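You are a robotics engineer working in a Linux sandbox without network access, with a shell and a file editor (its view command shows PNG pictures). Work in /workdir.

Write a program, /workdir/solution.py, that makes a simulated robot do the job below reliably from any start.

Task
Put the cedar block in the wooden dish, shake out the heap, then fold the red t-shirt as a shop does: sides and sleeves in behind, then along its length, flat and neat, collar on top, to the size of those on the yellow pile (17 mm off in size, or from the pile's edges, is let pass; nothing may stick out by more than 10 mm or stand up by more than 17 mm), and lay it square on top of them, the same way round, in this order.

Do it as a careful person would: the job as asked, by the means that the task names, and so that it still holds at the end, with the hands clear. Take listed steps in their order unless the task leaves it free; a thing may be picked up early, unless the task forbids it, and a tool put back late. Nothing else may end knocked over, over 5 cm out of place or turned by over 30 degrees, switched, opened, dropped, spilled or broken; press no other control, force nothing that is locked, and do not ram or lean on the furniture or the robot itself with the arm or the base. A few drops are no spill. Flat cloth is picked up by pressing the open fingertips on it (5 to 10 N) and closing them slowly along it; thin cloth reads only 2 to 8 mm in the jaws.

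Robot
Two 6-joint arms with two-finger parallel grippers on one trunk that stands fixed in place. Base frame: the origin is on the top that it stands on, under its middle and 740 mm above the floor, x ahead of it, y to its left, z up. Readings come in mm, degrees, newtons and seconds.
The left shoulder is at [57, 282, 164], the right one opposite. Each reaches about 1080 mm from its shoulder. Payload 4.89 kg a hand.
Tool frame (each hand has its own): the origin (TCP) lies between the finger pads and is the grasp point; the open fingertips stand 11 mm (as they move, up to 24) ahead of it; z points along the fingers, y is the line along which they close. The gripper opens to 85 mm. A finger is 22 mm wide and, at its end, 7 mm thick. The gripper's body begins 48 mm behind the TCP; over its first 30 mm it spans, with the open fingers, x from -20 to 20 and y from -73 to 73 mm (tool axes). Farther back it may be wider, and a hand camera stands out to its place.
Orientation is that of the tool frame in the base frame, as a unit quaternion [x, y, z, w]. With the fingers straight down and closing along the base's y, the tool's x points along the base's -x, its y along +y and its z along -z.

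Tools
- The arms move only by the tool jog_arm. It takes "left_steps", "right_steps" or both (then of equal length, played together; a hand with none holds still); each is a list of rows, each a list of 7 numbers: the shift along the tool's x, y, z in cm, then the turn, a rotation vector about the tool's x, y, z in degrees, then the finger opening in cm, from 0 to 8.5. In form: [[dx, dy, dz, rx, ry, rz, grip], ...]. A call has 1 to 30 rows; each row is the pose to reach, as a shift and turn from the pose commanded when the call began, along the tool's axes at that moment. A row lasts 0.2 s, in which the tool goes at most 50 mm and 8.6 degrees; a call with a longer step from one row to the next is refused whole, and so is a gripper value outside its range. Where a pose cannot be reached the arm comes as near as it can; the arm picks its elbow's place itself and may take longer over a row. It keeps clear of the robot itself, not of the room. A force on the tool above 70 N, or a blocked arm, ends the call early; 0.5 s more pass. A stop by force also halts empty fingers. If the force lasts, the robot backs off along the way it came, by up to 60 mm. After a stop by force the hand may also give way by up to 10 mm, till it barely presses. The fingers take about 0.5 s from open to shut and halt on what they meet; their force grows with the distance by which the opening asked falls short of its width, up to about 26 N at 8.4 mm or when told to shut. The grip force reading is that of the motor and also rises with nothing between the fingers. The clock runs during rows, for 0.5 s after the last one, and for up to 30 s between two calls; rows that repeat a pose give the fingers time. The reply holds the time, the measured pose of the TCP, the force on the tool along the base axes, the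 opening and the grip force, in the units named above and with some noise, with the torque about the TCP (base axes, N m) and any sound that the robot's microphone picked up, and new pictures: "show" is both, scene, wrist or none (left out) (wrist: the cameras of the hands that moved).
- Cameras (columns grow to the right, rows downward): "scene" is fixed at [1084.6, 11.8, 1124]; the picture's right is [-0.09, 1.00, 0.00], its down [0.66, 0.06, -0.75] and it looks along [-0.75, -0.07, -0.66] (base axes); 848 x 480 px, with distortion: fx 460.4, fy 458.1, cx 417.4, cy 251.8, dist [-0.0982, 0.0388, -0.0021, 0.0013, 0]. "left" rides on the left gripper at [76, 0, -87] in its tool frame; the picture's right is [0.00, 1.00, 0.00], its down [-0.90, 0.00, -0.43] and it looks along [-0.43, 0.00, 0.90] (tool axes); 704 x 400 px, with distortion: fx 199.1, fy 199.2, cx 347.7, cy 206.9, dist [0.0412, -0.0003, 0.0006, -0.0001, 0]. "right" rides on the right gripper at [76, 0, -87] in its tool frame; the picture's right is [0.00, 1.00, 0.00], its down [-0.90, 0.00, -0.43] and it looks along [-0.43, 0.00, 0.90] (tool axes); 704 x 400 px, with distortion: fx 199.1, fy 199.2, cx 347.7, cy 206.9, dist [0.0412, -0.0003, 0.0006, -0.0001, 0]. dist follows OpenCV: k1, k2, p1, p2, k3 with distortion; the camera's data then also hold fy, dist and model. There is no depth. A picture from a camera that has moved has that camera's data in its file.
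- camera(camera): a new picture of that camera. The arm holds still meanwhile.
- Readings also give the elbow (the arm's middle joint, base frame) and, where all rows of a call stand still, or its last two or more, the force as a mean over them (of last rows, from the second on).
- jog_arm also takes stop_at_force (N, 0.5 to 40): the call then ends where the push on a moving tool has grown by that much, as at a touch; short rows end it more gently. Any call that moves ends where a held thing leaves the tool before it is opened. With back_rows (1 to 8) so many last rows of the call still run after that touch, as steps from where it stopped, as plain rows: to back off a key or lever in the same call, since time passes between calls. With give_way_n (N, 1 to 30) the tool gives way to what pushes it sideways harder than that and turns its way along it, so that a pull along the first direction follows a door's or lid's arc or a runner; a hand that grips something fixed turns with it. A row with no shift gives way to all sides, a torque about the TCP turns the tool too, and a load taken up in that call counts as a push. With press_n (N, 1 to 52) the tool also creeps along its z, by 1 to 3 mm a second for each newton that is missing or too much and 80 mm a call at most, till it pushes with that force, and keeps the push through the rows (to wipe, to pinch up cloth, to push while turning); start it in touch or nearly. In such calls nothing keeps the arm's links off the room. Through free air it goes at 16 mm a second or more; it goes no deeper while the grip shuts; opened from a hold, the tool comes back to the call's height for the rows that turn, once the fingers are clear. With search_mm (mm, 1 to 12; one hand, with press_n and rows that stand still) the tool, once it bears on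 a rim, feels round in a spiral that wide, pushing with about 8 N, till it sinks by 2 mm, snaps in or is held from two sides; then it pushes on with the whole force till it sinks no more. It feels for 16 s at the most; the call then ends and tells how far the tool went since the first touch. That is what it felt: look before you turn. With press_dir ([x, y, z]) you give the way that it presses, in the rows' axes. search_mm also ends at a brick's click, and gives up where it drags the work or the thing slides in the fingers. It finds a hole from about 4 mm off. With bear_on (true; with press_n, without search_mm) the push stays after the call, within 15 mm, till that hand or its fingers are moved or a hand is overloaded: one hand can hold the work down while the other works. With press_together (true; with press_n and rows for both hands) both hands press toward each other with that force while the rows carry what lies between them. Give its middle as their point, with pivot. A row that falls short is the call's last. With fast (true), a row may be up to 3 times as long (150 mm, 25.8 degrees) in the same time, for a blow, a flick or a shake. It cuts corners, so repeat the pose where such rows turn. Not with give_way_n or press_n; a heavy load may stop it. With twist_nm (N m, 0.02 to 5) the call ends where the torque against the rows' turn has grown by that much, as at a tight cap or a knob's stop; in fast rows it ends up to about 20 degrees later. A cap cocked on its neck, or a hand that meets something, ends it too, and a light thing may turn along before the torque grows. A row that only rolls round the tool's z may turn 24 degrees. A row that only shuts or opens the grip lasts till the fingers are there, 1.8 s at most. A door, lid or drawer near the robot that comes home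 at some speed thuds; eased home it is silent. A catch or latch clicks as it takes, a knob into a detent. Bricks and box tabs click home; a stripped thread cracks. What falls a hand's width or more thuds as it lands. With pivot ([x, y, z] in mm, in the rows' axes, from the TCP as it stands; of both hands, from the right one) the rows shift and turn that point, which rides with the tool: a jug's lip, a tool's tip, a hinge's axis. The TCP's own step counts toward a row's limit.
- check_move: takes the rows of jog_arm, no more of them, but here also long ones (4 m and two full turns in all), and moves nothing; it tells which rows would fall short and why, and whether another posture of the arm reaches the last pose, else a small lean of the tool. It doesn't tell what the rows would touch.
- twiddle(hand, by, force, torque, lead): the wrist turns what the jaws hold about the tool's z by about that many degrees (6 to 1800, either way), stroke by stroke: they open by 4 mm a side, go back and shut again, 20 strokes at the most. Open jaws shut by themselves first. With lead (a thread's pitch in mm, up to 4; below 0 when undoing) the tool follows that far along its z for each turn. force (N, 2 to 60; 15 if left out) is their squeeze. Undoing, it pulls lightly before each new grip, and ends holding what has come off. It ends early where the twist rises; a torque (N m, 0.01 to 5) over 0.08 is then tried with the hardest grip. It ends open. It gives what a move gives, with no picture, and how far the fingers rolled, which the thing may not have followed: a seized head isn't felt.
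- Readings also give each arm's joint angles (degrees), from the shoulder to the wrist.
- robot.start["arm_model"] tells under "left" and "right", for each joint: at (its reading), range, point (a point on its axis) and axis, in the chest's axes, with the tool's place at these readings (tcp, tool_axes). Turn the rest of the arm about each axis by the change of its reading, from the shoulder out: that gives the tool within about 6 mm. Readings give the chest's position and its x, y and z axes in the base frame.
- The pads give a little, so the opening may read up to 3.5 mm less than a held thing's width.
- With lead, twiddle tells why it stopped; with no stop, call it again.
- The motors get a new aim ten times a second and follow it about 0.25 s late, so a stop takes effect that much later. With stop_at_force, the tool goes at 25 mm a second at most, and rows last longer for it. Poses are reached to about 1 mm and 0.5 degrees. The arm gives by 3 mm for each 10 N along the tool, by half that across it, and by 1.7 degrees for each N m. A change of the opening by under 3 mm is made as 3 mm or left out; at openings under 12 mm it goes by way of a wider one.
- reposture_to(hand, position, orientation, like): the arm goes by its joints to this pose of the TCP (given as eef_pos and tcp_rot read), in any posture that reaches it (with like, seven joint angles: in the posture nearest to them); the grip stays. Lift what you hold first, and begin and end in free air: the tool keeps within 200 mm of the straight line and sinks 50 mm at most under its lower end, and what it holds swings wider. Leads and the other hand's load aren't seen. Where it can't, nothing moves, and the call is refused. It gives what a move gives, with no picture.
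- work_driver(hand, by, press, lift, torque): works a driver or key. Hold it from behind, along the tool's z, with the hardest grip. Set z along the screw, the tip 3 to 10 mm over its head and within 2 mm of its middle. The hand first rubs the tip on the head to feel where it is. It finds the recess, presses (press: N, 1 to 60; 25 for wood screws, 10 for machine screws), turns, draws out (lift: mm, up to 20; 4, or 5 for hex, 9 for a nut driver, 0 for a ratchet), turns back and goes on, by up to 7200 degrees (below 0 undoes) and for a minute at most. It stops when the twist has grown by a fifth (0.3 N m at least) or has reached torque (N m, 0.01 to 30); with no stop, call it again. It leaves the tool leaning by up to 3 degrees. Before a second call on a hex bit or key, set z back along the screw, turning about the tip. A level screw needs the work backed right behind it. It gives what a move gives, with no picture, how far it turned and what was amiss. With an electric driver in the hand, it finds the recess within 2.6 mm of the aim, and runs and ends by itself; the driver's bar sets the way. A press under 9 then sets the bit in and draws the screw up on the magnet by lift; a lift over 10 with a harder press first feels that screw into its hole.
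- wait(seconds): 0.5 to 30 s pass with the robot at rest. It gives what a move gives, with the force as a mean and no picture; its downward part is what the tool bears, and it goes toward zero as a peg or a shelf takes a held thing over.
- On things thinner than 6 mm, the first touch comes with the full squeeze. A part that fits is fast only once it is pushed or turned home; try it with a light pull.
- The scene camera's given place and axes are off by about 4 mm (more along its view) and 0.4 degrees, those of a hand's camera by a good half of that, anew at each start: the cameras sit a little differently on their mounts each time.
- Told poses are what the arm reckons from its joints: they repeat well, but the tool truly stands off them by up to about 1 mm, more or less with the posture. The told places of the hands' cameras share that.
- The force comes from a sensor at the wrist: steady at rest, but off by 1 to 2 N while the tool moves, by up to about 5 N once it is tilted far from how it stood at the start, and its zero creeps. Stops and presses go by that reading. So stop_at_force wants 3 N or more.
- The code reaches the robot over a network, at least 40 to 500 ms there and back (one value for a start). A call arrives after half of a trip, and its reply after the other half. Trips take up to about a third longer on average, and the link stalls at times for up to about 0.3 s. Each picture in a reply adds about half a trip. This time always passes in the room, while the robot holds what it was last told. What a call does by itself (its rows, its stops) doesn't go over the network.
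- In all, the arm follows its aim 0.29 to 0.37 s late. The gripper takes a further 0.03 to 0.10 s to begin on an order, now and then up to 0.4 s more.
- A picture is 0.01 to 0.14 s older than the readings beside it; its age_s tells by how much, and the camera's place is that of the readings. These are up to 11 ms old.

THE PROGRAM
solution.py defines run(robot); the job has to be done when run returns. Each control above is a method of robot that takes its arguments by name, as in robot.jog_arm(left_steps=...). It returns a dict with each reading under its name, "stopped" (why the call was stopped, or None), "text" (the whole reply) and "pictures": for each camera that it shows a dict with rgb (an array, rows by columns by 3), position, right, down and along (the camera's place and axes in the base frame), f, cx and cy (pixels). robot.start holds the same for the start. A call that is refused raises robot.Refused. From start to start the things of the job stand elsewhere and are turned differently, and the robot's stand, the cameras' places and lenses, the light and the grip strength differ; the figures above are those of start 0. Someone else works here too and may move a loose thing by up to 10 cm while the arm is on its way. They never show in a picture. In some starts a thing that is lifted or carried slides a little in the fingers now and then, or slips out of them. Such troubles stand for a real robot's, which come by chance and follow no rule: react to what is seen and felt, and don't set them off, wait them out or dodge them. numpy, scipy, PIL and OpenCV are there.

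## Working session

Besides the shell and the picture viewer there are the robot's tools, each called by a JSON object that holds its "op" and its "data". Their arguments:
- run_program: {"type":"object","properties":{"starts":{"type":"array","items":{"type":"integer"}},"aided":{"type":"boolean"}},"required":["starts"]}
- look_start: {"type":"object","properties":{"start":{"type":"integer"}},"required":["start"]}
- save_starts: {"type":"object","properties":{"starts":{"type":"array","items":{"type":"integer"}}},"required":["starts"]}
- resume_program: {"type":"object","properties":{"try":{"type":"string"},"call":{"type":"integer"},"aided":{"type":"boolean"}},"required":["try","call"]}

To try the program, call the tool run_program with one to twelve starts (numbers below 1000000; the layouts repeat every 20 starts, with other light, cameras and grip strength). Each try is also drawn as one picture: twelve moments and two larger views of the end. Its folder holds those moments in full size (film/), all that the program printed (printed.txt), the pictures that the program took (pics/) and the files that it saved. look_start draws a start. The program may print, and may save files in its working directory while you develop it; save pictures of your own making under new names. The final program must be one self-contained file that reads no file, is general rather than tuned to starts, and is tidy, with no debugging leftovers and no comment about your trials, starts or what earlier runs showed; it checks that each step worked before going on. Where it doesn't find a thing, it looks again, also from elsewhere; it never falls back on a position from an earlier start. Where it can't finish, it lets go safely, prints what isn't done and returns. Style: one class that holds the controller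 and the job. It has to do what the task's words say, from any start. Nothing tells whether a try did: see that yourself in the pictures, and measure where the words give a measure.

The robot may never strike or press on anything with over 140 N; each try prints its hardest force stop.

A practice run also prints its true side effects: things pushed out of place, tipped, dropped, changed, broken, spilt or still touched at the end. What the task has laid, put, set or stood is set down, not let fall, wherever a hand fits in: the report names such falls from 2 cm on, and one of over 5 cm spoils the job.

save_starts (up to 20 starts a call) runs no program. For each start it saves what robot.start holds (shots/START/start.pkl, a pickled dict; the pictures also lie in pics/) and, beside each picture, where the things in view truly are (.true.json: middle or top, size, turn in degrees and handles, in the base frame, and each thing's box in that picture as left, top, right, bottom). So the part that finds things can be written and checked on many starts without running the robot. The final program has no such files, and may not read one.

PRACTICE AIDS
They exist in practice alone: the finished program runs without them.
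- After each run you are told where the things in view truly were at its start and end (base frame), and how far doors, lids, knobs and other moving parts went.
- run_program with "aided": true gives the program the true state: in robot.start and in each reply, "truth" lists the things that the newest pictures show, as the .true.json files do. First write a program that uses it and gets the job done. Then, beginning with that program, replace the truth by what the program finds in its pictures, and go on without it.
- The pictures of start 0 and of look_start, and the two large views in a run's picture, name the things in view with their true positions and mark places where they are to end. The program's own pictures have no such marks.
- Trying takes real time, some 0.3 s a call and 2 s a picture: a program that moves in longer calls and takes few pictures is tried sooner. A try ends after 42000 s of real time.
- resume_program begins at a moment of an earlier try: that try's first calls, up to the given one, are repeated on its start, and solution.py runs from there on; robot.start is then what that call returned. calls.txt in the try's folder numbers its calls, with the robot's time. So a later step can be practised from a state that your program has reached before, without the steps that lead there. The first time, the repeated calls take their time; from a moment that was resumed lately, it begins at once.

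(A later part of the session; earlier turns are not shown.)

```bash
cd /workdir && sed -n 1,420p src/c_job.py
```

```text
# ---------------------------------------------------------------------------- the job

PARKED = {"left": pose((520, 420), 280, 0, 85), "right": pose((470, -300), 280, 0, 85)}
ASIDE = {"left": pose((520, 570), 280, 0, 85), "right": pose((480, -520), 280, 0, 85)}
PILE_SIZE, PILE_TOP = vec(229, 189), 42
DISH_SIZE, DISH_FLOOR = vec(160, 110), 6
BLOCK_SIZE, BLOCK_HEIGHT = vec(65, 35), 18
FOLDED_LENGTH = 228
# The hands' way onto the pile, back from where they end: (along, to the left, height, turn).
ONTO_PILE = np.array([(-160, -70, 85, 62), (-130, 0, 85, 42), (-85, 18, 85, 22), (-45, 10, 75, 8), (-15, 2, 62, 0),
                      (0, 0, 53, 0)], float)


def other(hand):
    return HANDS[hand == "left"]


def either_way(*pairs):
    """Pairs of places for the left and the right hand, or the other way about."""
    return [np.array(pairs, float), np.array(pairs, float)[:, ::-1]]


class ShirtFolder:
    def __init__(self, robot):
        self.robot = robot
        self.reply = robot.start
        self.at = {hand: self.measured(hand) for hand in HANDS}
        self.edge = 650.0
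        self.pile = self.dish = self.work = None
        self.holding = ()
        self.ends = []
        self.luck = np.random.default_rng(0)

    # ------------------------------------------------------------------------ moving

    def measured(self, hand):
        axes = Rotation.from_quat(self.reply[hand + "_tcp_rot"]).as_matrix()
        lean = -unit(axes[:2, 2]) * np.degrees(np.arccos(np.clip(-axes[2, 2], -1, 1)))
        joints = self.reply[hand + "_joint angles"]
        rough = (joints[0] - joints[6]) * (1 if hand == "right" else -1)
        yaw = rough + wrap(bearing(-(tilting(lean).T @ axes)[:2, 0]) - rough)
        opening = min(self.opening(hand), 85) * (self.opening(hand) > 12)
        return np.r_[self.reply[hand + "_eef_pos"] + axes[:, 2] * finger_reach(opening), yaw, lean, opening]

    def opening(self, hand):
        return self.reply[hand + "_opening"]

    def plan(self, goals, step=45, exact=""):
        """Rows through each hand's list of poses, and the least clearance on the way.

        The wrists lean as they need to, except where exact says: at the "end" or in "all" rows.
        """
        count = max(len(poses) for poses in goals.values())
        corners = {hand: np.array(([self.at[hand]] + list(goals.get(hand, [self.at[hand]] * count)))) for hand in HANDS}
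        counts = np.maximum(*(rows_needed(corners[hand], step, 7.5) for hand in HANDS))
        paths = {hand: spread(corners[hand], counts) for hand in HANDS}
        for hand in goals:
            paths[hand][1:, 6] = np.repeat(corners[hand][1:, 6], counts)
        fixed = np.zeros(counts.sum() + 1, bool)
        fixed[[0, -1]] = True, exact == "end"
        for hand in goals:
            if exact != "all" and pair_room(paths, self.edge)[~fixed].min(initial=99) < 12:
                others = arm_shape(other(hand), paths[other(hand)])[0]
                paths[hand] = best_leans(hand, paths[hand], fixed, others, self.edge)
        counts = np.maximum(*(rows_needed(paths[hand], max(step + 1, 47), 8) for hand in HANDS))
        paths = {hand: spread(paths[hand], counts) for hand in HANDS}
        room = pair_room(paths, self.edge)
        return {hand: paths[hand][1:] for hand in goals}, room.min() - min(room[0], 0)

    def play(self, paths, room, **options):
        """Send planned rows to the arms. Tells whether they ended at a touch that was asked for."""
        if room < -6:
            raise RuntimeError("the arms have no room for a move")
        count = max(len(path) for path in paths.values())
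        most = 29 if max(np.ptp(path[:, 3]) for path in paths.values()) < 140 else 18
        for rows in np.array_split(np.arange(count), -(-count // most)):
            steps = {}
            for hand, path in paths.items():
                tcp, axes = tool_frames(path[rows])
                back = Rotation.from_quat(self.reply[hand + "_tcp_rot"]).inv()
                shifts = back.apply(tcp - self.reply[hand + "_eef_pos"])
                turns = (back * Rotation.from_matrix(axes)).as_rotvec(degrees=True)
                steps[hand + "_steps"] = np.column_stack([shifts / 10, turns, path[rows, 6] / 10])
            if any(length(step[0, :3]) > 4.9 or length(step[0, 3:6]) > 8.4 for step in steps.values()):
                steps = {name: np.vstack([step[0] * ([0.5] * 6 + [1]), step]) for name, step in steps.items()}
            try:
                self.reply = self.robot.jog_arm(**{name: step.tolist() for name, step in steps.items()}, **options)
            except self.robot.Refused as refusal:
                raise RuntimeError(str(refusal)) from refusal
            short = False
            for hand, path in paths.items():
                self.at[hand] = path[rows[-1]]
                behind = length(tool_frames(path[rows[-1:]])[0][0] - self.reply[hand + "_eef_pos"]) > 15
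                if self.reply["stopped"] or behind:
                    self.at[hand] = self.measured(hand)
                    self.at[hand][6] *= hand not in self.holding
                    short = True
            if self.reply["stopped"] and "stop_at_force" in options:
                return True
            if short:
                raise RuntimeError(self.reply["stopped"] or "an arm fell short of its pose")
        return False

    def move(self, goals, step=45, exact="", **options):
        return self.play(*self.plan(goals, step, exact), **options)

    def travel(self, goals, exact=""):
        """Rise, cross over and come down to a pose for each hand, the hands taking turns if they must."""
        up = {hand: changed(self.at[hand], max(125 - self.at[hand][2], 0)) for hand in goals}
        over = {hand: changed(goal, max(125 - goal[2], 0)) for hand, goal in goals.items()}
        parked = {hand: changed(PARKED[hand], opening=goal[6]) for hand, goal in goals.items()}
        detours = [[]] + [[{**up, hand: over[hand]}] for hand in goals if len(goals) > 1] + [[parked]]
        detours += [[{**up, hand: parked[hand]}, {**over, hand: parked[hand]}] for hand in goals if len(goals) > 1]
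        plans = []
        for detour in detours:
            stops = [self.at, up] + detour + [over, goals]
            stops = [b for a, b in zip(stops, stops[1:]) if any(abs(a[hand] - b[hand]).max() > 0.1 for hand in goals)]
            if not stops:
                return
            plans.append(self.plan({hand: [stop[hand] for stop in stops] for hand in goals}, exact=exact))
            if plans[-1][1] > 0:
                break
        self.play(*max(plans, key=lambda plan: plan[1]))

    def make_room(self):
        """Step the hands out of a tight place."""
        shifts = [vec(*(35 * heading(angle)), rise) for angle in range(0, 360, 45) for rise in (0, 20)] + [vec(0, 0, 0)]
        options = {hand: [changed(self.at[hand], shift[2], shift[:2]) for shift in shifts] for hand in HANDS}
        ends = {"left": np.repeat(options["left"], len(shifts), 0), "right": np.tile(options["right"], (len(shifts), 1))}
        room = pair_room(ends, self.edge)
        if room[-1] < 12:
            self.play({hand: ends[hand][[room.argmax()]] for hand in HANDS}, 0)

    # ------------------------------------------------------------------------ looking

    def picture(self, hand):
        return self.robot.camera(camera=hand)["pictures"][hand]

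    def look(self, hand, place, height):
        """A picture from so high above a place, with the other hand out of the way."""
        view = pose(place + vec(60, 0), height, 0, 85, (8, 0))
        clear = ASIDE if (place[1] > 0) == (hand == "right") and abs(place[1]) > 40 else PARKED
        with suppress(RuntimeError):
            self.travel({hand: view, other(hand): clear[other(hand)]})
        return self.picture(hand)

    def search(self, name, find, hand, place, height):
        """Look for a thing from above a place, then from other places."""
        for shift in ((0, 0, 0), (-70, 70, 40), (-70, -90, 40), (50, 0, 70)):
            found = find(self.look(hand, place + shift[:2], height + shift[2]))
            if found is not None:
                return found
        raise RuntimeError(f"the {name} is not to be seen")

    def on_table(self, picture, height):
        colour, seen = plan_view(picture, height)
        return colour, seen, GRID[..., 0] < self.edge + 25

    def find_pile(self, picture):
        colour, seen, table = self.on_table(picture, PILE_TOP - 8)
        pile = best_box(is_yellow(colour) & table, seen, PILE_SIZE, 35)
        if pile is not None:
            ahead, aside = np.moveaxis(in_box(pile, GRID), -1, 0)
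            near, far = (colour[..., 2][(abs(ahead - end) < 22) & (abs(aside) < 45)].std() for end in (72, -72))
            pile.angle += 180 * (far > near)
        return pile

    def find_dish(self, picture):
        colour, seen, table = self.on_table(picture, 20)
        return best_box((colour @ vec(-2, 1, 0.5) < -0.33) & table, seen, DISH_SIZE, 22)

    def find_block(self, picture):
        """The block, and the height of what it stands on: the pile, the dish or the top."""
        for floor in (PILE_TOP, DISH_FLOOR, 0):
            colour, seen, table = self.on_table(picture, floor + BLOCK_HEIGHT - 3)
            block = best_box((colour[..., 0] > 0.33) & table, seen, BLOCK_SIZE, 21)
            if block is not None:
                on_pile, in_dish = (within(box, block.middle) > 0 for box in (self.pile, self.dish))
                block.floor = PILE_TOP * on_pile + DISH_FLOOR * in_dish
                if abs(block.floor - floor) < 10:
                    return block
        return None

    def find_cloth(self, picture, height=3):
        colour, seen, table = self.on_table(picture, height)
        found = patches(ndimage.binary_closing(is_red(colour) & seen & table, iterations=2), 9000)
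        if not found:
            return None
        cloth = read_shirt(colour, found[0])
        cloth.middle, cloth.whole = GRID[cloth.mask].mean(0), in_view(cloth.mask, seen)
        return cloth

    def see_pile(self):
        self.pile = self.search("pile", self.find_pile, "left", self.pile.middle, 330)

    def see_work(self):
        """Look at the cloth that is being folded, from above where it was left."""
        for _ in range(2):
            on_pile = within(self.pile, self.work.middle) > 0
            hand, height, level = ("left", 330, PILE_TOP + 10) if on_pile else ("right", 380, 7)
            place = np.clip(self.work.middle, (230, -330), (520, 340))
            cloth = self.search("shirt", lambda picture: self.find_cloth(picture, level), hand, place, height)
            expected, self.work = self.work.middle, read_folds(cloth, self.work.angle)
            if cloth.whole and length(self.work.middle - expected) < 90:
                break
        return self.work

    def see_shirt(self):
        cloth = self.search("shirt", self.find_cloth, "right", vec(self.edge - 270, -120), 470)
        if not cloth.whole:
            place = np.clip(cloth.middle + (30, 0), (170, -300), (520, 30))
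            cloth = self.search("shirt", self.find_cloth, "right", place, 480)
        return cloth

    def survey(self):
        self.travel({"left": pose((500, 250), 420, 0, 85, (8, 0)), "right": pose((430, -300), 470, 0, 85, (6, 0))})
        first, from_left = self.picture("right"), self.picture("left")
        self.travel({"right": pose((540, -160), 470, 0, 85, (6, 0))})
        self.edge = front_edge(first, self.picture("right"))
        self.dish = self.find_dish(first) or self.search("dish", self.find_dish, "right", vec(self.edge - 170, -460), 350)
        self.pile = self.find_pile(from_left) or self.search("pile", self.find_pile, "left", vec(self.edge - 170, 230), 380)

    # ------------------------------------------------------------------------ the block

    def one_hand_stance(self, hand, places, height, yaws, opening):
        """For each place, the hand's best pose there while the other is aside, and its cost."""
        pitches = vec(0, 12, -12, 24, -24, 34, -34)
        options = stance_options(places, height, np.tile(yaws, (len(places), 1)), pitches, opening)
        balls, room = arm_room(hand, options.reshape(-1, 7) + HALF_WAY_DOWN, self.edge)
        room = np.minimum(room, ball_gap(balls, arm_shape(other(hand), ASIDE[other(hand)][None])[0]) - ARM_GAP)
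        cost = cramp(room).reshape(len(places), -1) + length(options[..., 4:6]) ** 2 / 40 + abs(options[..., 3]) / 90
        return options[np.arange(len(places)), cost.argmin(1)], cost.min(1)

    def grip_on(self, box, height, opening):
        yaws = wrap(2 * box.angle) / 2 + vec(0, 180, -180)
        return self.one_hand_stance("right", box.middle[None], height, yaws, opening)[0][0]

    def move_block(self):
        block = self.search("block", self.find_block, "right", self.pile.middle, 260)
        for _ in range(3):
            grip = self.grip_on(block, block.floor + 5, 60)
            self.travel({"left": ASIDE["left"], "right": changed(grip, 60)}, "end")
            before, block = block, self.find_block(self.picture("right")) or block
            if length(block.middle - before.middle) < 15:
                break
        grip = self.grip_on(block, block.floor + 5, 60)
        self.travel({"right": changed(grip, 30)}, "end")
        self.move({"right": [grip]}, 12, "all", stop_at_force=8)
        self.move({"right": [changed(self.at["right"], opening=0)]}, exact="all")
        self.holding = ("right",)
        self.check_grip("block", 12)
        for _ in range(4):
            down = self.grip_on(self.dish, DISH_FLOOR, 0)
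            self.travel({"right": changed(down, 120, 85 * heading(down[3]))})
            self.check_grip("block", 12)
            before, self.dish = self.dish, self.find_dish(self.picture("right")) or self.dish
            if length(self.dish.middle - before.middle) > 20:
                continue
            down = self.grip_on(self.dish, DISH_FLOOR, 0)
            self.move({"right": [changed(down, 70), changed(down, 30)]}, 30, "end")
            self.move({"right": [changed(down, -2)]}, 4, "all", stop_at_force=4)
            if self.at["right"][2] < DISH_FLOOR + 14:
                break
        self.release([self.opening("right") + 14] * 2)

    def see_block_in_dish(self):
        self.dish = self.search("dish", self.find_dish, "right", self.dish.middle, 240)
        block = self.find_block(self.picture("right"))
        return block is not None and block.floor == DISH_FLOOR

    def clear_pile(self):
        for _ in range(5):
            try:
                self.move_block()
            except RuntimeError as trouble:
                self.recover(trouble, cloth=False)
            if self.see_block_in_dish():
                return
            with suppress(RuntimeError):
                self.see_pile()
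        raise RuntimeError("the block does not stay in the dish")

    # ------------------------------------------------------------------------ holding cloth

    def check_grip(self, name="cloth", least=1.0):
        for hand in self.holding:
            if self.opening(hand) < least:
                raise RuntimeError(f"the {name} is not in the {hand} hand")

    def release(self, openings=(20, 20), way=(0, 0), shifts=(0, 0, 8)):
        """Open the fingers step by step while shifting along a way, and rise with the last shift."""
        hands, self.holding = self.holding, ()
        steps = list(zip([0] * len(openings) + [50], shifts, [*openings, openings[-1]]))
        self.move({hand: [changed(self.at[hand], rise, shift * vec(*way), opening) for rise, shift, opening in steps]
                   for hand in hands}, 30)

    def footing(self, places):
        """The height that fingers come down on at places, and a cost where they would meet a rim."""
        pile, dish = within(self.pile, places), within(self.dish, places)
        return PILE_TOP * (pile > 0), 1000 * ((pile > -40) & (pile < 15) | (dish > -45))

    def stance_for(self, pair, twists=(0, 30, -30), opening=32, floor=None):
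        """Both hands' poses for a pinch at two places, and how awkward they are."""
        pair = np.array(pair, float)
        floors, rims = self.footing(pair) if floor is None else (floor, vec(0))
        stances, cost = best_stances(pair[None], 0.5, self.edge, twists, (0, 12, -12, 24, -24), opening)
        stances[0, :, 2] += floors
        return dict(zip(HANDS, stances[0])), cost[0] + rims.sum()

    def pinch(self, stance, inward=(0, 0)):
        """Press the open fingertips on the cloth and close them along it, onto the inward one if given."""
        self.travel({**ASIDE, **{hand: changed(goal, HOVER) for hand, goal in stance.items()}}, "end")
        idle = {hand: self.reply[hand + "_ft_force"][2] for hand in stance}
        self.move({hand: [changed(goal, rise) for rise in (12, 6, 2, 0)] for hand, goal in stance.items()}, exact="all")
        closing = {}
        for hand, goal in stance.items():
            deeper = np.clip(0.3 * (7 + idle[hand] - self.reply[hand + "_ft_force"][2]), 0, 2)
            openings = [*np.linspace(goal[6], 13, round((goal[6] - 13) / 9) + 1), 0, 0]
            closing[hand] = [changed(goal, -deeper, vec(*inward) * (goal[6] - max(opening, 4)) / 2, opening)
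                             for opening in openings]
        self.holding = tuple(stance)
        self.move(closing, exact="all")
        self.check_grip()

    def hold(self):
        """The held edge: its middle (x, y, z), the bearing of the line between the hands, and its width."""
        pair = np.array([self.at[hand][:3] for hand in self.holding])
        if len(pair) == 1:
            return np.r_[pair[0], 90, 0]
        return np.r_[pair.mean(0), line_of(pair), length(pair[0, :2] - pair[1, :2])]

    def carried(self, stops):
        """The hands' poses that take the held edge through stops, given as hold() gives them."""
        now = self.hold()
        stops = np.vstack([now, stops])
        if len(self.holding) == 1:
            stops[:, 3:] = now[3:]
        stops = spread(stops, np.maximum(np.ceil(abs(np.diff(stops[:, 3])) / 18), 1).astype(int))[1:]
        return {hand: [pose(stop[:2] + (0.5 if hand == "left" else -0.5) * stop[4] * heading(stop[3]), stop[2],
                            self.at[hand][3] + stop[3] - now[3]) for stop in stops] for hand in self.holding}

    def carry(self, stops, step=45, **options):
        self.move(self.carried(stops), step, **options)
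        self.check_grip()

    def hang(self, height, width=None):
        """Lift the cloth clear over the middle of the top, pull it taut between two hands and shake it."""
        start = self.hold()
        aside = {("left",): -10, ("right",): -130}.get(self.holding, -100)
        hanging = vec(min(self.edge - 130, 450), aside, height, 90, width or start[4])
        self.carry([start + (0, 0, 70, 0, 0), (start + hanging) / 2 + (0, 0, 90, 0, 0), hanging])
        if len(self.holding) == 2 and not width:
            self.carry([np.r_[hanging[:4], 520]], 16, stop_at_force=3)
            hanging = self.hold() - (0, 0, 0, 0, 12)
        jerks = [(0, 0, 50), (0, 0, -35), (0, 0, -35), (40, 0, 50), (-30, 0, -35), (-30, 0, -35), (30, 0, 40)]
        self.carry([hanging] + [hanging + (*jerk, 0, 0) for jerk in jerks] + [hanging] * 4, 140, fast=True)

    def plan_lay(self, outline, later, width):
        """Where to end a lay (best first), so that the cloth lies free and can be reached later.

        All is given as (out from the held edge, along it toward the left hand). A later task is a
        list of choices; a choice is a pair of places to pinch, and any pairs to carry them to.
        """
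        taken = self.pile.mask | self.dish.mask | (GRID[..., 0] < 10)
        for foot, radius in (((-7, 0), 60), ((60, 420), 85), ((60, -420), 85)):
            taken = taken | (length(GRID - foot) < radius)
        free = depth_in(~taken)
        deep = outline[:, 0].max()
        points = np.vstack([along(np.vstack([outline, outline[0]]), 35), along(np.array([(0, 0), (deep, 0)]), 70)])
        ends = np.array([(0, width / 2), (0, -width / 2)])
        tasks = [([[ends + (share * (deep + 130), 0)]], share * deep + 7, np.inf) for share in (0, 1, 0.5, 0.2)]
        tasks[1:1] = [(choices, 0, most) for choices, most in later]

        def laid(lays, local):
            line = heading(lays[:, None, 2])
            return lays[:, None, :2] - leftward(line) * local[:, :1] + line * local[:, 1:]

        def awkward(lays, pairs, height):
            cost = 0
            for index, pair in enumerate(pairs):
                places, pinching = laid(lays, np.array(pair, float)), height < 20 and not index
                pitches = (0, 24, -24) if pinching else (0, 22, -22, 44, -44)
                cost = cost + best_stances(places, height, self.edge, (0,), pitches)[1]
                cost = cost + (height < 20) * (np.maximum(45 - sample(free, places), 0) ** 2).sum(1) / 4
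            return cost

        def best(lays):
            cost = np.zeros(len(lays))
            for drag, weight, overhang in ((0, 1, 1), (70, 0.05, 0.01)):
                where = laid(lays, points + (drag, 0))
                cost += weight * (np.maximum(28 - sample(free, where), 0) ** 2).sum(1) / 25
                cost += overhang * (np.maximum(where[..., 0] - self.edge + 18, 0) ** 2).sum(1) / 25
            cost += (length(laid(lays, points).mean(1) - (self.edge - 280, -140)) / 100) ** 2
            for count, (choices, height, most) in enumerate(tasks):
                keep = np.argsort(cost)[:1200 // (count + 1)]
                lays, cost = lays[keep], cost[keep]
                cost += np.minimum(np.min([awkward(lays, pairs, height) for pairs in choices], 0), most)
            return lays[np.argsort(cost)]

        def lattice(*axes):
            return np.stack(np.meshgrid(*axes), -1).reshape(-1, 3).astype(float)

        rough = best(lattice(np.arange(60, 620, 35), np.arange(-400, 200, 35), np.arange(-30, 211, 12)))
        fine = best(rough[0] + lattice(np.arange(-24, 25, 12), np.arange(-24, 25, 12), (-6, 0, 6)))
        return np.vstack([fine[:3], rough[:12]])

    def lay(self, outline, held=((0, 1), (0, -1)), later=()):
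        """Lower the hanging cloth while drawing it over the top, and let go.

        The outline, the held pair and the later tasks share one frame; gives where that frame comes to lie.
        """
        held = np.array(held, float)
        edge = frame(held.mean(0), bearing(held[0] - held[1]) - 90)
        outline, width = in_box(edge, outline), self.hold()[4]
        later = [([in_box(edge, np.array(pairs, float)) for pairs in choices], most) for choices, most in later]
        deep = outline[:, 0].max()
        for x, y, line in self.plan_lay(outline, later, max(width, 130)):
            out = heading(line - 90)
```

```bash
cd /workdir && sed -n 420,706p src/c_job.py; cat src/z_run.py
```

```text
            out = heading(line - 90)
            stops = [np.r_[(x, y) + out * far, height, line, width]
                     for far, height in ((deep + 130, deep + 25), (22, 20), (0, 7))]
            if self.plan(self.carried(stops))[1] > 2:
                break
        else:
            raise RuntimeError("there is no room to lay the shirt down")
        self.carry([stops[0]] * 3, 35)
        self.carry(stops[1:], 35)
        self.ends = [self.at[hand][:2] for hand in self.holding]
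        self.release(way=-out)
        return frame(from_box(frame(vec(x, y), line - 90), in_box(edge, vec(0, 0))), line - 90 - edge.angle)

    def set_down(self, cloth):
        """Bring what is still in the hands down onto the top."""
        if cloth and self.hold()[2] > 170:
            self.hang(490, self.hold()[4])
            self.lay(ROPE)
        else:
            self.move({hand: [changed(self.at[hand], 10 * cloth - self.at[hand][2])] for hand in self.holding},
                      12, stop_at_force=5)

    def recover(self, trouble, cloth=True):
        """Get free and put down whatever is still held after a step went wrong."""
        print("setback:", trouble)
        empty = [hand for hand in self.holding if self.opening(hand) < 1]
        self.holding = tuple(hand for hand in self.holding if hand not in empty)
        with suppress(RuntimeError):
            self.make_room()
        with suppress(RuntimeError):
            if empty:
                self.move({hand: [changed(self.at[hand], 30, opening=20)] for hand in empty})
                self.travel({hand: ASIDE[hand] for hand in empty})
        for gently in (cloth, False):
            with suppress(RuntimeError):
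                if self.holding:
                    self.set_down(gently)
                    break
        with suppress(RuntimeError):
            if self.holding:
                self.release([24 if cloth else 60] * 2)

    # ------------------------------------------------------------------------ shaking out

    def draw_out(self, shirt):
        """Pick the heap up by one of its tips, shake it and draw it out over the top."""
        corners = np.vstack([tips(shirt.mask), shirt.middle])
        places = np.array([inside(shirt.depth, corner, 12) for corner in corners])
        floors, liking = self.footing(places)
        liking = liking + length(corners - (self.edge - 250, -140)) / 15 - length(corners - shirt.middle) / 10
        choices = []
        for hand, yaws in (("left", np.arange(-120, 31, 30)), ("right", np.arange(-30, 121, 30))):
            stances, cost = self.one_hand_stance(hand, places, 0.5, yaws, 44)
            cost += liking + self.luck.normal(0, 1.5, len(cost))
            choices.append((cost.min(), hand, changed(stances[cost.argmin()], floors[cost.argmin()])))
        _, hand, stance = min(choices, key=lambda choice: choice[0])
        self.ends = []
        self.pinch({hand: stance})
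        self.hang(490)
        self.lay(ROPE, later=[(either_way([(12, 0), (420, 0)]), np.inf)])

    def open_up(self, shirt):
        """Take cloth that shows no known edge by an end that was held last and the tip farthest from there."""
        corners = np.vstack([tips(shirt.mask), shirt.middle])
        ends = [corners[length(corners - end).argmin()] for end in self.ends]
        if len(ends) == 1:
            far = corners[length(corners - ends[0]).argmax()]
        else:
            far = corners[abs((corners - ends[0]) @ leftward(unit(self.ends[1] - self.ends[0]))).argmax()]
        choices = []
        for end in ends:
            pair = [inside(shirt.depth, place, 12) for place in (end, far)]
            bias = self.luck.uniform(0, 10) + 10 * max(220 - length(end - far), 0)
            choices += [(stance, cost + bias) for stance, cost in map(self.stance_for, (pair, pair[::-1]))]
        stance, cost = min(choices, key=lambda choice: choice[1])
        if cost > 900:
            return self.draw_out(shirt)
        self.ends = []
        self.pinch(stance)
        self.hang(470)
        half = self.hold()[4] / 2
        deep = np.clip(560 - half, 330, 430)
        self.lay(np.array([(0, half + 20), (deep, 150), (deep, -150), (0, -half - 20)]))

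    def relay(self, shirt):
        """Take the shirt by its shoulders or its hem, shake it and lay it anew, face up where the hands can.

        The face that hangs toward the robot comes to lie underneath. Tells whether there was a way.
        """
        choices = []
        for held, known, liking in ((BY_TOP, shirt.top > 0.7 and shirt.overlap > 0.72, 0),
                                    (BY_HEM, shirt.hem > 0.68 and shirt.overlap > 0.6, 15)):
            pair = [inside(shirt.depth, place, 13) for place in placed(shirt.fit, held)]
            for turned in (False, True) if known else ():
                stance, cost = self.stance_for(pair[::-1] if turned else pair)
                face_up = shirt.face_up != turned
                choices.append((cost + liking + 200 * (not face_up), stance, held, face_up))
        cost, stance, held, face_up = min(choices, key=lambda choice: choice[0], default=(np.inf,) * 4)
        if cost > 900:
            return False
        next_pair = BY_SIDE * FLIP if face_up else (BY_HEM if held is BY_TOP else BY_TOP)[::-1]
        self.pinch(stance)
        self.hang(440, np.clip(length(held[0] - held[1]), self.hold()[4] + 6, self.hold()[4] + 25))
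        self.lay(SHIRT, held, [([[next_pair]], np.inf)])
        return True

    def shake_out(self):
        """Work the cloth until it lies flat and face up; gives the stance for its first fold."""
        self.ends, relaid = [], False
        for _ in range(12):
            try:
                shirt = self.see_shirt()
                if relaid and shirt.face_up and shirt.top > 0.72 and shirt.hem > 0.8 and shirt.overlap > 0.86:
                    stance, cost = self.stance_for(placed(shirt.fit, BY_SIDE * FLIP + ((0, 0), (0, 9))), (0, 20, -20))
                    if cost < 900:
                        return stance
                relaid = self.relay(shirt)
                if not relaid:
                    (self.open_up if self.ends else self.draw_out)(shirt)
            except RuntimeError as trouble:
                self.recover(trouble)
        raise RuntimeError("the shirt does not come to lie flat")

    # ------------------------------------------------------------------------ folding

    def first_side(self, stance):
        """Lift the shirt along its first fold and lay it face down, with that side hanging in behind."""
        self.pinch(stance)
        self.hang(380, self.hold()[4] + 6)
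        later = [(either_way([(397, 70), (397, -70)], [(30, 70), (30, -70)]), np.inf),
                 (either_way([(306, -216), (16, -128)], [(306, 40), (16, -48)]), np.inf),
                 ([[[(166, 68), (166, -68)]]], 150)]
        laid = self.lay(ONE_SIDE_IN, BY_SIDE, later)
        self.work = frame(from_box(laid, (212, -40)), laid.angle)

    def fold_over(self, feet, targets, bite, landing):
        """Pinch an edge at two places, from its rim up to the feet, and turn it over onto the targets."""
        way = unit((targets - feet).sum(0))
        places, choices = feet - way * bite / 2, []
        for order in ([0, 1], [1, 0]):
            twist = wrap(2 * (bearing(way) + 90 - line_of(places[order]))) / 2
            stance, cost = self.stance_for(places[order], (twist,), floor=0)
            cost += best_stances(targets[order][None], 8, self.edge, (twist,), (0, 22, -22, 44, -44))[1][0]
            choices.append((cost, stance, order))
        _, stance, order = min(choices, key=lambda choice: choice[0])
        self.pinch(stance, way)
        arcs = {}
        for hand, index in zip(HANDS, order):
            start = self.at[hand]
            chord = targets[index] - start[:2]
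            arcs[hand] = [pose(start[:2] + chord * (1 - np.cos(np.pi * share)) / 2,
                               max(0.375 * length(chord), 28) * np.sin(np.pi * share) + landing[index] * share ** 0.5,
                               start[3], 0, start[4:6] * (1 - share)) for share in [*np.linspace(0, 1, 15)[1:], 1]]
        self.move(arcs, 30)
        self.check_grip()
        self.release([20] * 5, way, (4, 8, 17, 25, 34, 44))

    def second_side(self, work):
        """Turn the other side and its sleeve in, by the hem's corner and the cuff's tip."""
        points = in_box(work, work.outline)
        fold = work.size[1] / 2
        hem = np.median([span(work, 0, fold - v)[0] for v in range(30, 210, 15)])
        side = np.median([span(work, 1, hem + u)[0] for u in range(15, 65, 8)])
        cuff = points[(points @ vec(0.1, -1)).argmax()]
        feet = np.array([(hem + 16, side + 29), cuff + (0, 32)])
        targets = feet * FLIP + 2 * np.outer(fold - vec(176, 186), (0, 1))
        self.work = frame(from_box(work, (0, fold - 91)), work.angle)
        self.fold_over(from_box(work, feet), from_box(work, targets), 28, (8, 11))

    def collar_down(self, work):
        """Turn the upper half over onto the lower one, which brings the front and the collar on top."""
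        low, high = (np.median([span(work, 1, u).mean() for u in stations])
                     for stations in ((-190, -175, -150), (130, 150, 170)))
        shoulders = np.mean([span(work, 0, high + v)[1] for v in (70, -70)])
        fold = work.size[0] / 2 - FOLDED_LENGTH
        feet = np.array([(shoulders - 27, high + v) for v in (70, -70)])
        targets = feet * -FLIP + (2 * fold, low - high)
        self.work = frame(from_box(work, (fold - FOLDED_LENGTH / 2 - 15, 0)), work.angle)
        self.fold_over(from_box(work, feet), from_box(work, targets), 28, (12, 12))

    # ------------------------------------------------------------------------ stacking

    def tow(self, work, goal):
        """Pull the packet by the middle of its fold toward a place where two hands can take it."""
        place = from_box(work, (span(work, 0, 0)[1] - 11, 0))
        way = goal - place
        choices = [self.one_hand_stance(hand, place[None], 1, vec(work.angle + turn), 30) + (hand,)
                   for hand, turn in (("right", -90), ("left", -90), ("left", -270))]
        stances, _, hand = min(choices, key=lambda choice: choice[1][0])
        self.pinch({hand: stances[0]}, -heading(work.angle))
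        turn = np.clip(wrap(bearing(way) - work.angle), -45, 45) * min(length(way) / 200, 1)
        self.work = frame(goal - 100 * heading(work.angle + turn), work.angle + turn)
        start = self.at[hand]
        self.move({hand: [pose(start[:2] + way * share, 14, start[3] + turn * share) for share in (0.1, 1)]}, 22)
        self.check_grip()
        self.release((14, 24, 34, 34), heading(self.work.angle), (4, 9, 14, 14, 18))

    def stack(self, work):
        """Take the packet by its fold and draw it up onto the pile, or straighten it there."""
        on_pile, clear = self.astray(work) < 50, within(self.pile, work.outline).max() < -15
        if clear:
            self.see_pile()
        goal = frame(self.pile.middle, self.pile.angle + 180)
        pair = np.array([(span(work, 0, v)[1] - 11, v) for v in (68, -68)])
        stance, cost = self.stance_for(from_box(work, pair), (0,), 30, PILE_TOP if on_pile else None)
        end = frame(from_box(goal, pair.mean(0)), goal.angle)
        if cost > 900:
            if not clear:
                raise RuntimeError("the folded shirt cannot be taken where it lies")
            return self.tow(work, from_box(end, (-170, -215)))
        self.pinch(stance, -heading(work.angle))
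        start = self.hold()
        line = start[3] + wrap(goal.angle - work.angle)
        routes = [ONTO_PILE[-1:]] if on_pile else self.routes(np.r_[in_box(end, start[:2]), start[2], start[3] - line])
        routes = [[np.r_[from_box(end, stop[:2]), stop[2], line + stop[3], start[4]] for stop in route] for route in routes]
        stops = next((stops for stops in routes if self.plan(self.carried(stops), 20)[1] > 2), routes[0])
        try:
            self.carry(stops, 20)
        finally:
            self.work = frame(self.hold()[:2] - 103 * heading(self.hold()[3] - 90), self.hold()[3] - 90)
        self.release((14, 24, 34, 34), heading(goal.angle), (4, 9, 14, 14, 18))

    @staticmethod
    def routes(start):
        """Ways from a start onto the pile, given as in ONTO_PILE, the widest swing first."""
        for first, entry in enumerate(ONTO_PILE[:3]):
            if start[1] < entry[1] - 30:
                near = entry + (start - entry) * min(80 / length((start - entry)[:2]), 0.5)
                near[2] = 70
                lifted = start + (near - start) * min(45 / length((near - start)[:2]), 0.5)
                lifted[2] = 40
                yield np.vstack([lifted, near, ONTO_PILE[first:]])
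        yield np.vstack([start + (10, 0, 60, 0), ONTO_PILE[-2:]])

    def astray(self, work):
        """How far the packet's corners lie from where they belong on the pile."""
        corners = np.array([(1, 1), (1, -1), (-1, -1), (-1, 1)]) * work.size / 2
        return abs(in_box(frame(self.pile.middle, self.pile.angle + 180), from_box(work, corners)) - corners).max()

    def fold_and_stack(self):
        """Go by what the cloth looks like, step by step, until it lies square on the pile."""
        self.first_side(self.shake_out())
        steps = {"one side in": self.second_side, "strip": self.collar_down, "packet": self.stack}
        allowed = [7, 8, 10, 12]
        for _ in range(12):
            work = self.see_work()
            if work.stage is None:
                break
            if work.stage == "packet" and self.astray(work) < 50:
                if self.astray(work) < allowed.pop(0):
                    return
                if not allowed:
                    break
            try:
                steps[work.stage](work)
            except RuntimeError as trouble:
                self.recover(trouble)
        raise RuntimeError("the shirt does not lie neatly")

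    # ------------------------------------------------------------------------ the whole job

    def do_shirt(self):
        for attempts_left in reversed(range(4)):
            try:
                return self.fold_and_stack()
            except RuntimeError as trouble:
                if not attempts_left:
                    raise
                self.recover(trouble)

    def run(self):
        to_do = ["the block is not in the dish", "the shirt is not folded and on the pile"]
        try:
            self.survey()
            self.clear_pile()
            to_do.pop(0)
            self.see_pile()
            self.do_shirt()
            to_do = ["the block is no longer in the dish"]
            if not self.see_block_in_dish():
                self.clear_pile()
            to_do = []
        except RuntimeError as trouble:
            self.recover(trouble)
        with suppress(RuntimeError):
            self.travel(PARKED)
        print("not done: " + "; ".join(to_do) if to_do else "done")


def run(robot):
    ShirtFolder(robot).run()
```

```bash
cd /workdir && cat dev/wrap.py dev/draw.py dev/build.py dev/exp/all.py dev/lg.py dev/wk.py dev/dry.py dev/show.py dev/lib.py; ls runs | tail -30; nproc; free -g
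```

```text
import time, builtins, traceback, functools
_log=open('log.txt','w'); _t0=time.time(); DEV=SimpleNamespace(pic=None,n=0,truth={},calls=0,job=None,depth=0,quiet=False)
def note(*a): builtins.print('%3d %5.0f %5.0f'%(DEV.calls,DEV.job.reply['time_s'] if DEV.job else 0,time.time()-_t0),*a,file=_log,flush=True)
print=note
def _r(x,n=0):
    if isinstance(x,dict): return {k:_r(v,n) for k,v in x.items()}
    if isinstance(x,(list,tuple)): return [_r(v,n) for v in x]
    if isinstance(x,np.ndarray): return (np.round(x).astype(int) if n==0 else np.round(x,n)).tolist()
    if isinstance(x,(float,np.floating)): return round(float(x),1)
    if isinstance(x,SimpleNamespace): return _r({k:v for k,v in vars(x).items() if k in('middle','angle','size','floor')})
    return x
class Spy:
    def __init__(s,r): s.r=r; s.start=r.start; s.Refused=r.Refused
    def __getattr__(s,n):
        def f(**k):
            r=getattr(s.r,n)(**k); DEV.calls+=1
            for l in r['text'].split('\n'):
                if not l.startswith(('time_s','left_','right_','chest','left joints','right joints','picture','stops so','taken','hardest')) and l.strip() and 'as much as was asked' not in l: note('  TEXT',l[:250])
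            if r.get('truth'): DEV.truth.update({t['name']+('2' if t['name'].startswith('folded') and t['centre'][2]<20 else ''):t for t in(r['truth']['things'] if isinstance(r['truth'],dict) else r['truth'])})
            if n=='camera': DEV.pic=r['pictures'][k['camera']]
            return r
        return f
def dev_truth():
    t=DEV.truth.get('red t-shirt')
    return t and {k:_r(np.array(t[k])) if k!='lies_open' else t[k] for k in('lies_open','top_z','own_corners','neck') if k in t}
def dev_save(name,im):
    if not DEV.quiet: cv2.imwrite('v%03d_%s.jpg'%(DEV.calls,name),im)
def dev_state(J): return ' '.join('%s%s o=%.1f F%s'%(h[0],_r(J.at[h][:6]),J.opening(h),_r(np.array(J.reply[h+'_ft_force']))) for h in HANDS)
def hook(name,before=None,after=None):
    f=getattr(ShirtFolder,name)
    @functools.wraps(f)
    def g(J,*a,**k):
        if before: before(J,*a,**k)
        r=f(J,*a,**k)
        if after: after(J,r,*a,**k)
        return r
    setattr(ShirtFolder,name,g)
def mkbox(c,a,size):
    b=SimpleNamespace(middle=vec(*c[:2]),angle=a,size=size); b.mask=within(b,GRID)>0; return b
def scene(J,name): dev_save(name,cv2.resize(np.asarray(J.robot.camera(camera='scene')['pictures']['scene']['rgb'])[200:440,280:640,::-1],None,fx=1.5,fy=1.5,interpolation=cv2.INTER_CUBIC)); note(name,dev_truth())
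def _cloth(J,r,p,height=3):
    DEV.cloth=r; DEV.level=height
    if r is not None:
        DEV.cpic=p
        if height==3: note('cloth',dev_shirt(r),'whole' if r.whole else 'CUT',dev_truth())
def _draw(J,pts=(),name='look'):
    c=DEV.cloth
    if not DEV.quiet and DEV.level==3: dev_save(name,dev_draw(DEV.cpic,[border(c.mask),dev_out(c.fit)],pts,'%d %s %s\n%s'%(DEV.calls,name,DEV.truth.get('red t-shirt',{}).get('lies_open',''),dev_shirt(c)),box=(J.edge-640,J.edge+30,-520,280),s=2.4))
def _work(J,w):
    st=np.linspace(-w.size[0]/2+35,w.size[0]/2-35,8); sp=np.array([span(w,1,u) for u in st]); g=frame(J.pile.middle,J.pile.angle+180); near=J.astray(w)<60
    ex='' if not near else 'ASTRAY %.1f off %s turn %.1f out %.1f'%(J.astray(w),_r(in_box(g,w.middle),1),wrap(w.angle-g.angle),-within(J.pile,w.outline).min())
    note('work',w.stage,'UP' if DEV.cloth.face_up else 'dn',_r(w),'R',_r(sp[:,0]),'L',_r(sp[:,1]),ex,dev_truth())
    if not DEV.quiet:
        b=J.pile if near else w; R=from_box(b,np.array([(1,1),(1,-1),(-1,-1),(-1,1)])*(PILE_SIZE if near else w.size)/2); h=270 if w.size[0]>300 else 170; m=w.middle
        dev_save('work',dev_draw(DEV.cpic,[R[:1],R],(),'%d %s %s z%s\n%s'%(DEV.calls,w.stage,_r(w.size),DEV.truth.get('red t-shirt',{}).get('top_z',''),ex[7:]),height=DEV.level,box=(m[0]-h,m[0]+h,m[1]-h,m[1]+h),s=h/165))
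DEV.level=0; DEV.step=''
hook('find_cloth',after=_cloth); hook('see_work',after=_work)
for _n in('find_pile','find_dish','find_block'): hook(_n,after=lambda J,r,p,n=_n:note(n,_r(r)))
hook('relay',before=lambda J,s:setattr(DEV,'step','relay'))
hook('pinch',before=lambda J,*a,**k:DEV.step=='relay' and note('== relay'))
for _n in('draw_out','open_up','move_block','first_side','second_side','collar_down','stack','tow'): hook(_n,before=lambda J,*a,n=_n,**k:(setattr(DEV,'step',n),note('==',DEV.step)))
hook('pinch',before=lambda J,st,*a,**k:_draw(J,[st[h][:2] for h in HANDS if h in st],DEV.step),after=lambda J,r,*a,**k:note('pinched',dev_state(J)))
hook('hang',after=lambda J,r,*a,**k:note('hung',_r(J.hold()),dev_state(J)))
hook('plan_lay',after=lambda J,r,*a,**k:note('lay at',_r(r[0])))
hook('release',before=lambda J,*a,**k:note('release',dev_state(J)))
hook('survey',after=lambda J,r:note('edge',J.edge))
hook('play',before=lambda J,p,room,**k:room<0 and note('  room',_r(room),{h:[_r(q[0]),_r(q[-1])] for h,q in p.items()}))
def run(robot):
    J=DEV.job=ShirtFolder(Spy(robot))
    try: experiment(J); builtins.print('ok',round(J.reply['time_s']),round(time.time()-_t0))
    except Exception as e:
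        note(traceback.format_exc()); builtins.print('FAIL',repr(e)[:150],round(J.reply['time_s']),round(time.time()-_t0))
def dev_plan(picture,height=3,box=(-100,720,-560,420),s=2.):
    G=np.stack(np.meshgrid(np.arange(box[0],box[1],s),np.arange(box[2],box[3],s),indexing='ij'),-1)
    rays=np.dstack([G,np.full(G.shape[:2],float(height))])-picture['position']; d=np.maximum(rays@picture['along'],1e-3)
    x,y=rays@picture['right']/d,rays@picture['down']/d; k1,k2,p1,p2,k3=picture['dist']; r2=np.minimum(x*x+y*y,6); g=1+k1*r2+k2*r2**2
    c=picture['cx']+picture['f']*(x*g+2*p1*x*y+p2*(r2+2*x*x)); r=picture['cy']+picture['fy']*(y*g+p1*(r2+2*y*y)+2*p2*x*y)
    im=np.ascontiguousarray(cv2.remap(np.asarray(picture['rgb']),c.astype(np.float32),r.astype(np.float32),cv2.INTER_CUBIC)[...,::-1])
    px=lambda p:np.round((np.asarray(p,float)[...,:2]-[box[0],box[2]])[...,::-1]/s).astype(np.int32)
    return im,px
def dev_draw(picture,lines=(),pts=(),text='',**k):
    im,px=dev_plan(picture,**k)
    for l,c in zip(lines,[(255,255,255),(255,0,0),(0,160,0),(0,255,255),(255,0,255)]*3): cv2.polylines(im,[px(l)],True,c,1)
    for p,c in zip(pts,[(0,255,0),(255,255,0)]+[(0,0,0)]*30): cv2.circle(im,tuple(int(v) for v in px(p)),4,c,2)
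    for i,t in enumerate(text.split('\n')):
        cv2.putText(im,t,(4,14+15*i),0,.45,(255,255,255),3); cv2.putText(im,t,(4,14+15*i),0,.45,(0,0,0),1)
    return im
def dev_shirt(sh): return 'top%.2f hem%.2f ov%.2f w%.0f %s'%(sh.top,sh.hem,sh.overlap,sh.warp,'UP' if sh.face_up else 'dn')
def dev_out(fit,P=None):
    P=SHIRT if P is None else P
    return placed(fit,along(np.vstack([P,P[0]]),8))
import sys,glob
parts=[open(f).read() for f in sorted(glob.glob('/workdir/src/[a-y]_*.py'))]
if sys.argv[1]=='final': parts.append(open('/workdir/src/z_run.py').read())
else: parts+=['\n'+open('/workdir/dev/'+f).read() for f in('draw.py','wrap.py','exp/'+sys.argv[1]+'.py')]
open('/workdir/solution.py','w').write(''.join(parts))
def experiment(J): J.run()
import sys,re
# compact log: lg.py run start[:from[:to]]...
for a in sys.argv[2:]:
    k,lo,hi=(a.split(':')+['0','9999'][a.count(':'):])[:3]; print('==',k); last=None; n=0
    for l in open(f'/workdir/runs/{sys.argv[1]}_start{k}/log.txt'):
        m=re.match(r'\s*(\d+)\s+(\d+)\s+(\d+) (.*)',l)
        if not m:
            if re.match(r'\w*(Error|Refused)|robot',l): print(l.strip()[:160])
            continue
        t=m[4]
        if not int(lo)<=int(m[1])<=int(hi): continue
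        if t.startswith(('find_','edge','== move_block','hung','release','Traceback','== recover')): continue
        if t.startswith('cloth'): t=re.sub(r"\{'lies_open': ([\d.]+).*",r'\1',t).replace(' whole','')
        if t.startswith('work'): t=re.sub(r"\{'lies_open': [\d.]+, 'top_z': (\d+).*",r'z\1',t); t=re.sub(r"[{}']|middle|angle|size|:",'',t)
        t=re.sub(r' F\[-?\d+, -?\d+, (-?\d+)\]',r' F\1',t); t=re.sub(r'[lr]\[(520, 570|480, -520), 280[^\]]*\] o=8[\d.]+ F-?\d+','',t).replace(', ',',').replace(',0,0]',']')
        if t[:40]==last: continue
        last=t[:40]; n+=1
        if n<70: print((m[1]+' ' if t.startswith(('cloth','work','setb','  TEXT')) else '   ')+t[:230],end='\n' if not t.startswith(('==','cloth','pinched')) else '')
    print()
exec(open('/workdir/dev/lib.py').read())
import re,ast
for d in sorted(sum([glob.glob(f'/workdir/runs/{a}') for a in sys.argv[1:]],[])):
    print('==',d[14:])
    for l in open(d+'/log.txt'):
        m=re.match(r"\s*(\d+)\s+\d+\s+\d+ work (.*?) (UP|dn) (\{.*?\}) R (\[.*?\]) L (\[.*?\]) (.*?) ?(\{'lies.*|None)$",l)
        if not m: continue
        w=ast.literal_eval(m[4]); t=ast.literal_eval(m[8]); F=frame(vec(*w['middle']),w['angle']); R,L=(np.array(ast.literal_eval(m[k])) for k in(5,6))
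        f=lambda p:str(np.round(in_box(F,np.array(p,float)[...,:2])).astype(int).tolist()).replace(' ','')
        print(m[1],m[2][:6],m[3],w['size'],'W',*(L-R),'Lp',np.ptp(L),m[7][7:],*(('z%d'%t['top_z'],'neck',f(t['neck']),f(t['own_corners'])) if t else ()))
# kinematic dry run of solution.py with made-up cloth: dry.py layout seed
import sys,os,pickle,numpy as np,importlib.util,time
from scipy.spatial.transform import Rotation as Rot
sys.path.insert(0,'/workdir/dev'); from lay import layouts
EDGE={6:470,10:470,14:524,15:520,19:570}; L=layouts()
class R:
    class Refused(Exception): pass
    def __init__(s,k,m):
        s.st={a:b for a,b in pickle.load(open(f'/workdir/shots/{k}/start.pkl','rb')).items() if a not in('pictures',)}; s.st['text']=''; s.start=dict(s.st); s.m=m
    def camera(s,camera): return dict(s.st,pictures={camera:None})
    def wait(s,seconds): return dict(s.st)
    def jog_arm(s,left_steps=None,right_steps=None,fast=False,stop_at_force=None,**k):
        s.st['stopped']=None
        for h,rows in (('left',left_steps),('right',right_steps)):
            if not rows: continue
            assert len(rows)<=30
            a=np.array([[0]*7]+rows); m=3 if fast else 1
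            assert np.linalg.norm(np.diff(a[:,:3],axis=0),axis=1).max()<=5*m and a[:,6].min()>=0 and a[:,6].max()<=8.5
            Q=Rot.from_rotvec(a[:,3:6],degrees=True); assert np.degrees((Q[:-1].inv()*Q[1:]).magnitude()).max()<=8.6*m
            i=-1
            if stop_at_force and left_steps and right_steps: i=min(len(rows),1); s.st['stopped']='touch'
            R0=Rot.from_quat(s.st[h+'_tcp_rot']); s.st[h+'_eef_pos']=list(s.st[h+'_eef_pos']+R0.apply(a[i,:3]*10)); s.st[h+'_tcp_rot']=list((R0*Q[i]).as_quat())
            s.st[h+'_opening']=a[i,6]*10 or (3 if s.m.DEV.step!='move_block' else 35)
            y=s.m.DEV.job.at[h][3]; s.st[h+'_joint angles']=[0]*6+[y if h=='left' else -y]
        s.st['time_s']+=.2*len(left_steps or right_steps)+.5
        return dict(s.st)
def dry(k,seed):
    os.makedirs(f'/tmp/dry{k}',exist_ok=True); os.chdir(f'/tmp/dry{k}'); sp=importlib.util.spec_from_file_location('sol','/workdir/solution.py'); m=importlib.util.module_from_spec(sp); sp.loader.exec_module(m)
    m.DEV.quiet=True; m.DEV.step=''; T=L[k]; rng=np.random.default_rng(seed); C=m.ShirtFolder; vec=m.vec; NS=m.SimpleNamespace
    def box(c,a,size):
        b=NS(middle=vec(*c[:2]),angle=a,size=size); b.mask=(abs(m.in_box(b,m.GRID))<size/2).all(-1); return b
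    p,d,b=T['folded child t-shirt_top'],T['wooden dish'],T['cedar block']; W=NS(block=box(b['centre'],b['yaw'],m.BLOCK_SIZE),up=False); W.block.floor=42
    m.front_edge=lambda a,b:EDGE.get(k,624)
    C.find_pile=lambda J,_:box(p['centre'],p['yaw']+90,m.PILE_SIZE); C.find_dish=lambda J,_:box(d.get('top',d.get('centre')),d['yaw']+90,m.DISH_SIZE); C.find_block=lambda J,_:W.block
    m.hook('move_block',after=lambda J,r:setattr(W.block,'floor',m.DISH_FLOOR))
    c=vec(*T['red t-shirt']['centre'][:2]); W.poly=c+np.array([(55,-74),(40,-20),(100,0),(10,110),(-100,10),(-20,-60)]); W.motif=None
    def cloth(J,_,height=3):
        mask=m.painted(W.poly); col=np.zeros(m.GRID.shape[:2]+(3,))
        if W.motif is not None: col[m.length(m.GRID-W.motif)<25,1]=1
        s=m.read_shirt(col,mask); s.middle=m.GRID[mask].mean(0); s.whole=True; m.DEV.cloth=s; m.DEV.level=height; m.note('cloth',m.dev_shirt(s)); return s
    C.find_cloth=cloth
    def pinched(J,r,st,*a,**kw):
        if m.DEV.step=='relay':
            s=m.DEV.cloth; W.v=(st['left'][:2]-st['right'][:2])@m.leftward(m.heading(np.degrees(s.fit[2])))
    m.hook('pinch',after=pinched)
    def laid(J,F,outline,held=None,later=()):
        W.poly=m.from_box(F,outline); up=W.motif is not None; W.motif=None
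        if m.DEV.step=='open_up':
            fit=m.rigid(m.from_box(F,(180,0)),F.angle+rng.choice([0,180,45,135,90,270])+rng.normal(0,15)); W.poly=m.placed(fit,np.vstack([m.SHIRT[:4],[(330,0)],m.SHIRT[-4:]])); W.motif=m.placed(fit,m.MOTIF) if rng.random()<.5 else None
        if m.DEV.step=='relay' and up!=((W.v>0)==(held is m.BY_TOP)): W.motif=m.from_box(F,m.MOTIF)
    m.hook('lay',after=laid); m.W=W
    def rect(J,L,up):
        W.poly=m.from_box(J.work,np.array([(1,1),(1,-1),(-1,-1),(-1,1)])*vec(L,184)/2); W.motif=J.work.middle if up else None
    m.hook('second_side',after=lambda J,r,w:rect(J,424,0))
    for n in('collar_down','tow','stack'): m.hook(n,after=lambda J,r,*a:rect(J,226,1))
    print(k,end=' '); m.run(R(k,m)); t=open('log.txt').read().split('\n')
    print('   ',[l.split('== ')[1][:4] for l in t if '== ' in l],[l.split('lay at ')[1] for l in t if 'lay at' in l][-2:],[l.split()[4] for l in t if ' room ' in l and 'setback' not in l],[l[15:] for l in t if 'setback' in l or 'done' in l][:4])
if __name__=='__main__':
    for k in eval(sys.argv[1]): dry(k,int(sys.argv[2])*100+k)
import sys,cv2,numpy as np,glob
# show.py out cols files...
def mont(ims,cols,out,w=None):
    H=max(i.shape[0] for i in ims); W=max(i.shape[1] for i in ims)
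    ims=[np.pad(i,((0,H-i.shape[0]),(0,W-i.shape[1]),(0,0))) for i in ims]
    while len(ims)%cols: ims.append(np.zeros_like(ims[0]))
    m=np.vstack([np.hstack(ims[k:k+cols]) for k in range(0,len(ims),cols)])
    if w and m.shape[1]>w: m=cv2.resize(m,None,fx=w/m.shape[1],fy=w/m.shape[1],interpolation=cv2.INTER_AREA)
    cv2.imwrite(out,m)
if __name__=='__main__':
    ims=[]
    for f in sys.argv[2:]:
        im=cv2.imread(f); cv2.putText(im,f.split('/')[-2].split('_')[-1] if '/v' in f else f.split('/')[-1][:-4],(5,im.shape[0]-6),0,.5,(255,0,0),2); ims.append(im)
    mont(ims,int(sys.argv[1]),'/workdir/pics/o.png',1700)
import sys,time,json,pickle,glob,os; sys.path.insert(0,'/workdir/dev')
for _f in sorted(glob.glob('/workdir/src/[a-c]_*.py')): exec(compile(open(_f).read(),_f,'exec'))
exec(open('/workdir/dev/draw.py').read())
from show import mont
def load(p):
    c=json.load(open(p[:-4]+'.json')); c['rgb']=cv2.imread(p)[...,::-1].copy()
    for k in('position','right','down','along'): c[k]=np.array(c[k],float)
    return c
015_start1
015_start10
015_start13
015_start14
015_start17
015_start19
015_start2
015_start4
015_start6
015_start8
015_start9
016_start0
016_start1
016_start2
016_start3
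017_start2
018_start2
019_start2
020_start2
021_start2
022_start2
023_start2
024_start2
025_start2
026_start2
027_start2
028_start0
028_start1
028_start6
028_start8
2
               total        used        free      shared  buff/cache   available
Mem:               3           0           3           0           0           3
Swap:              0           0           0
```

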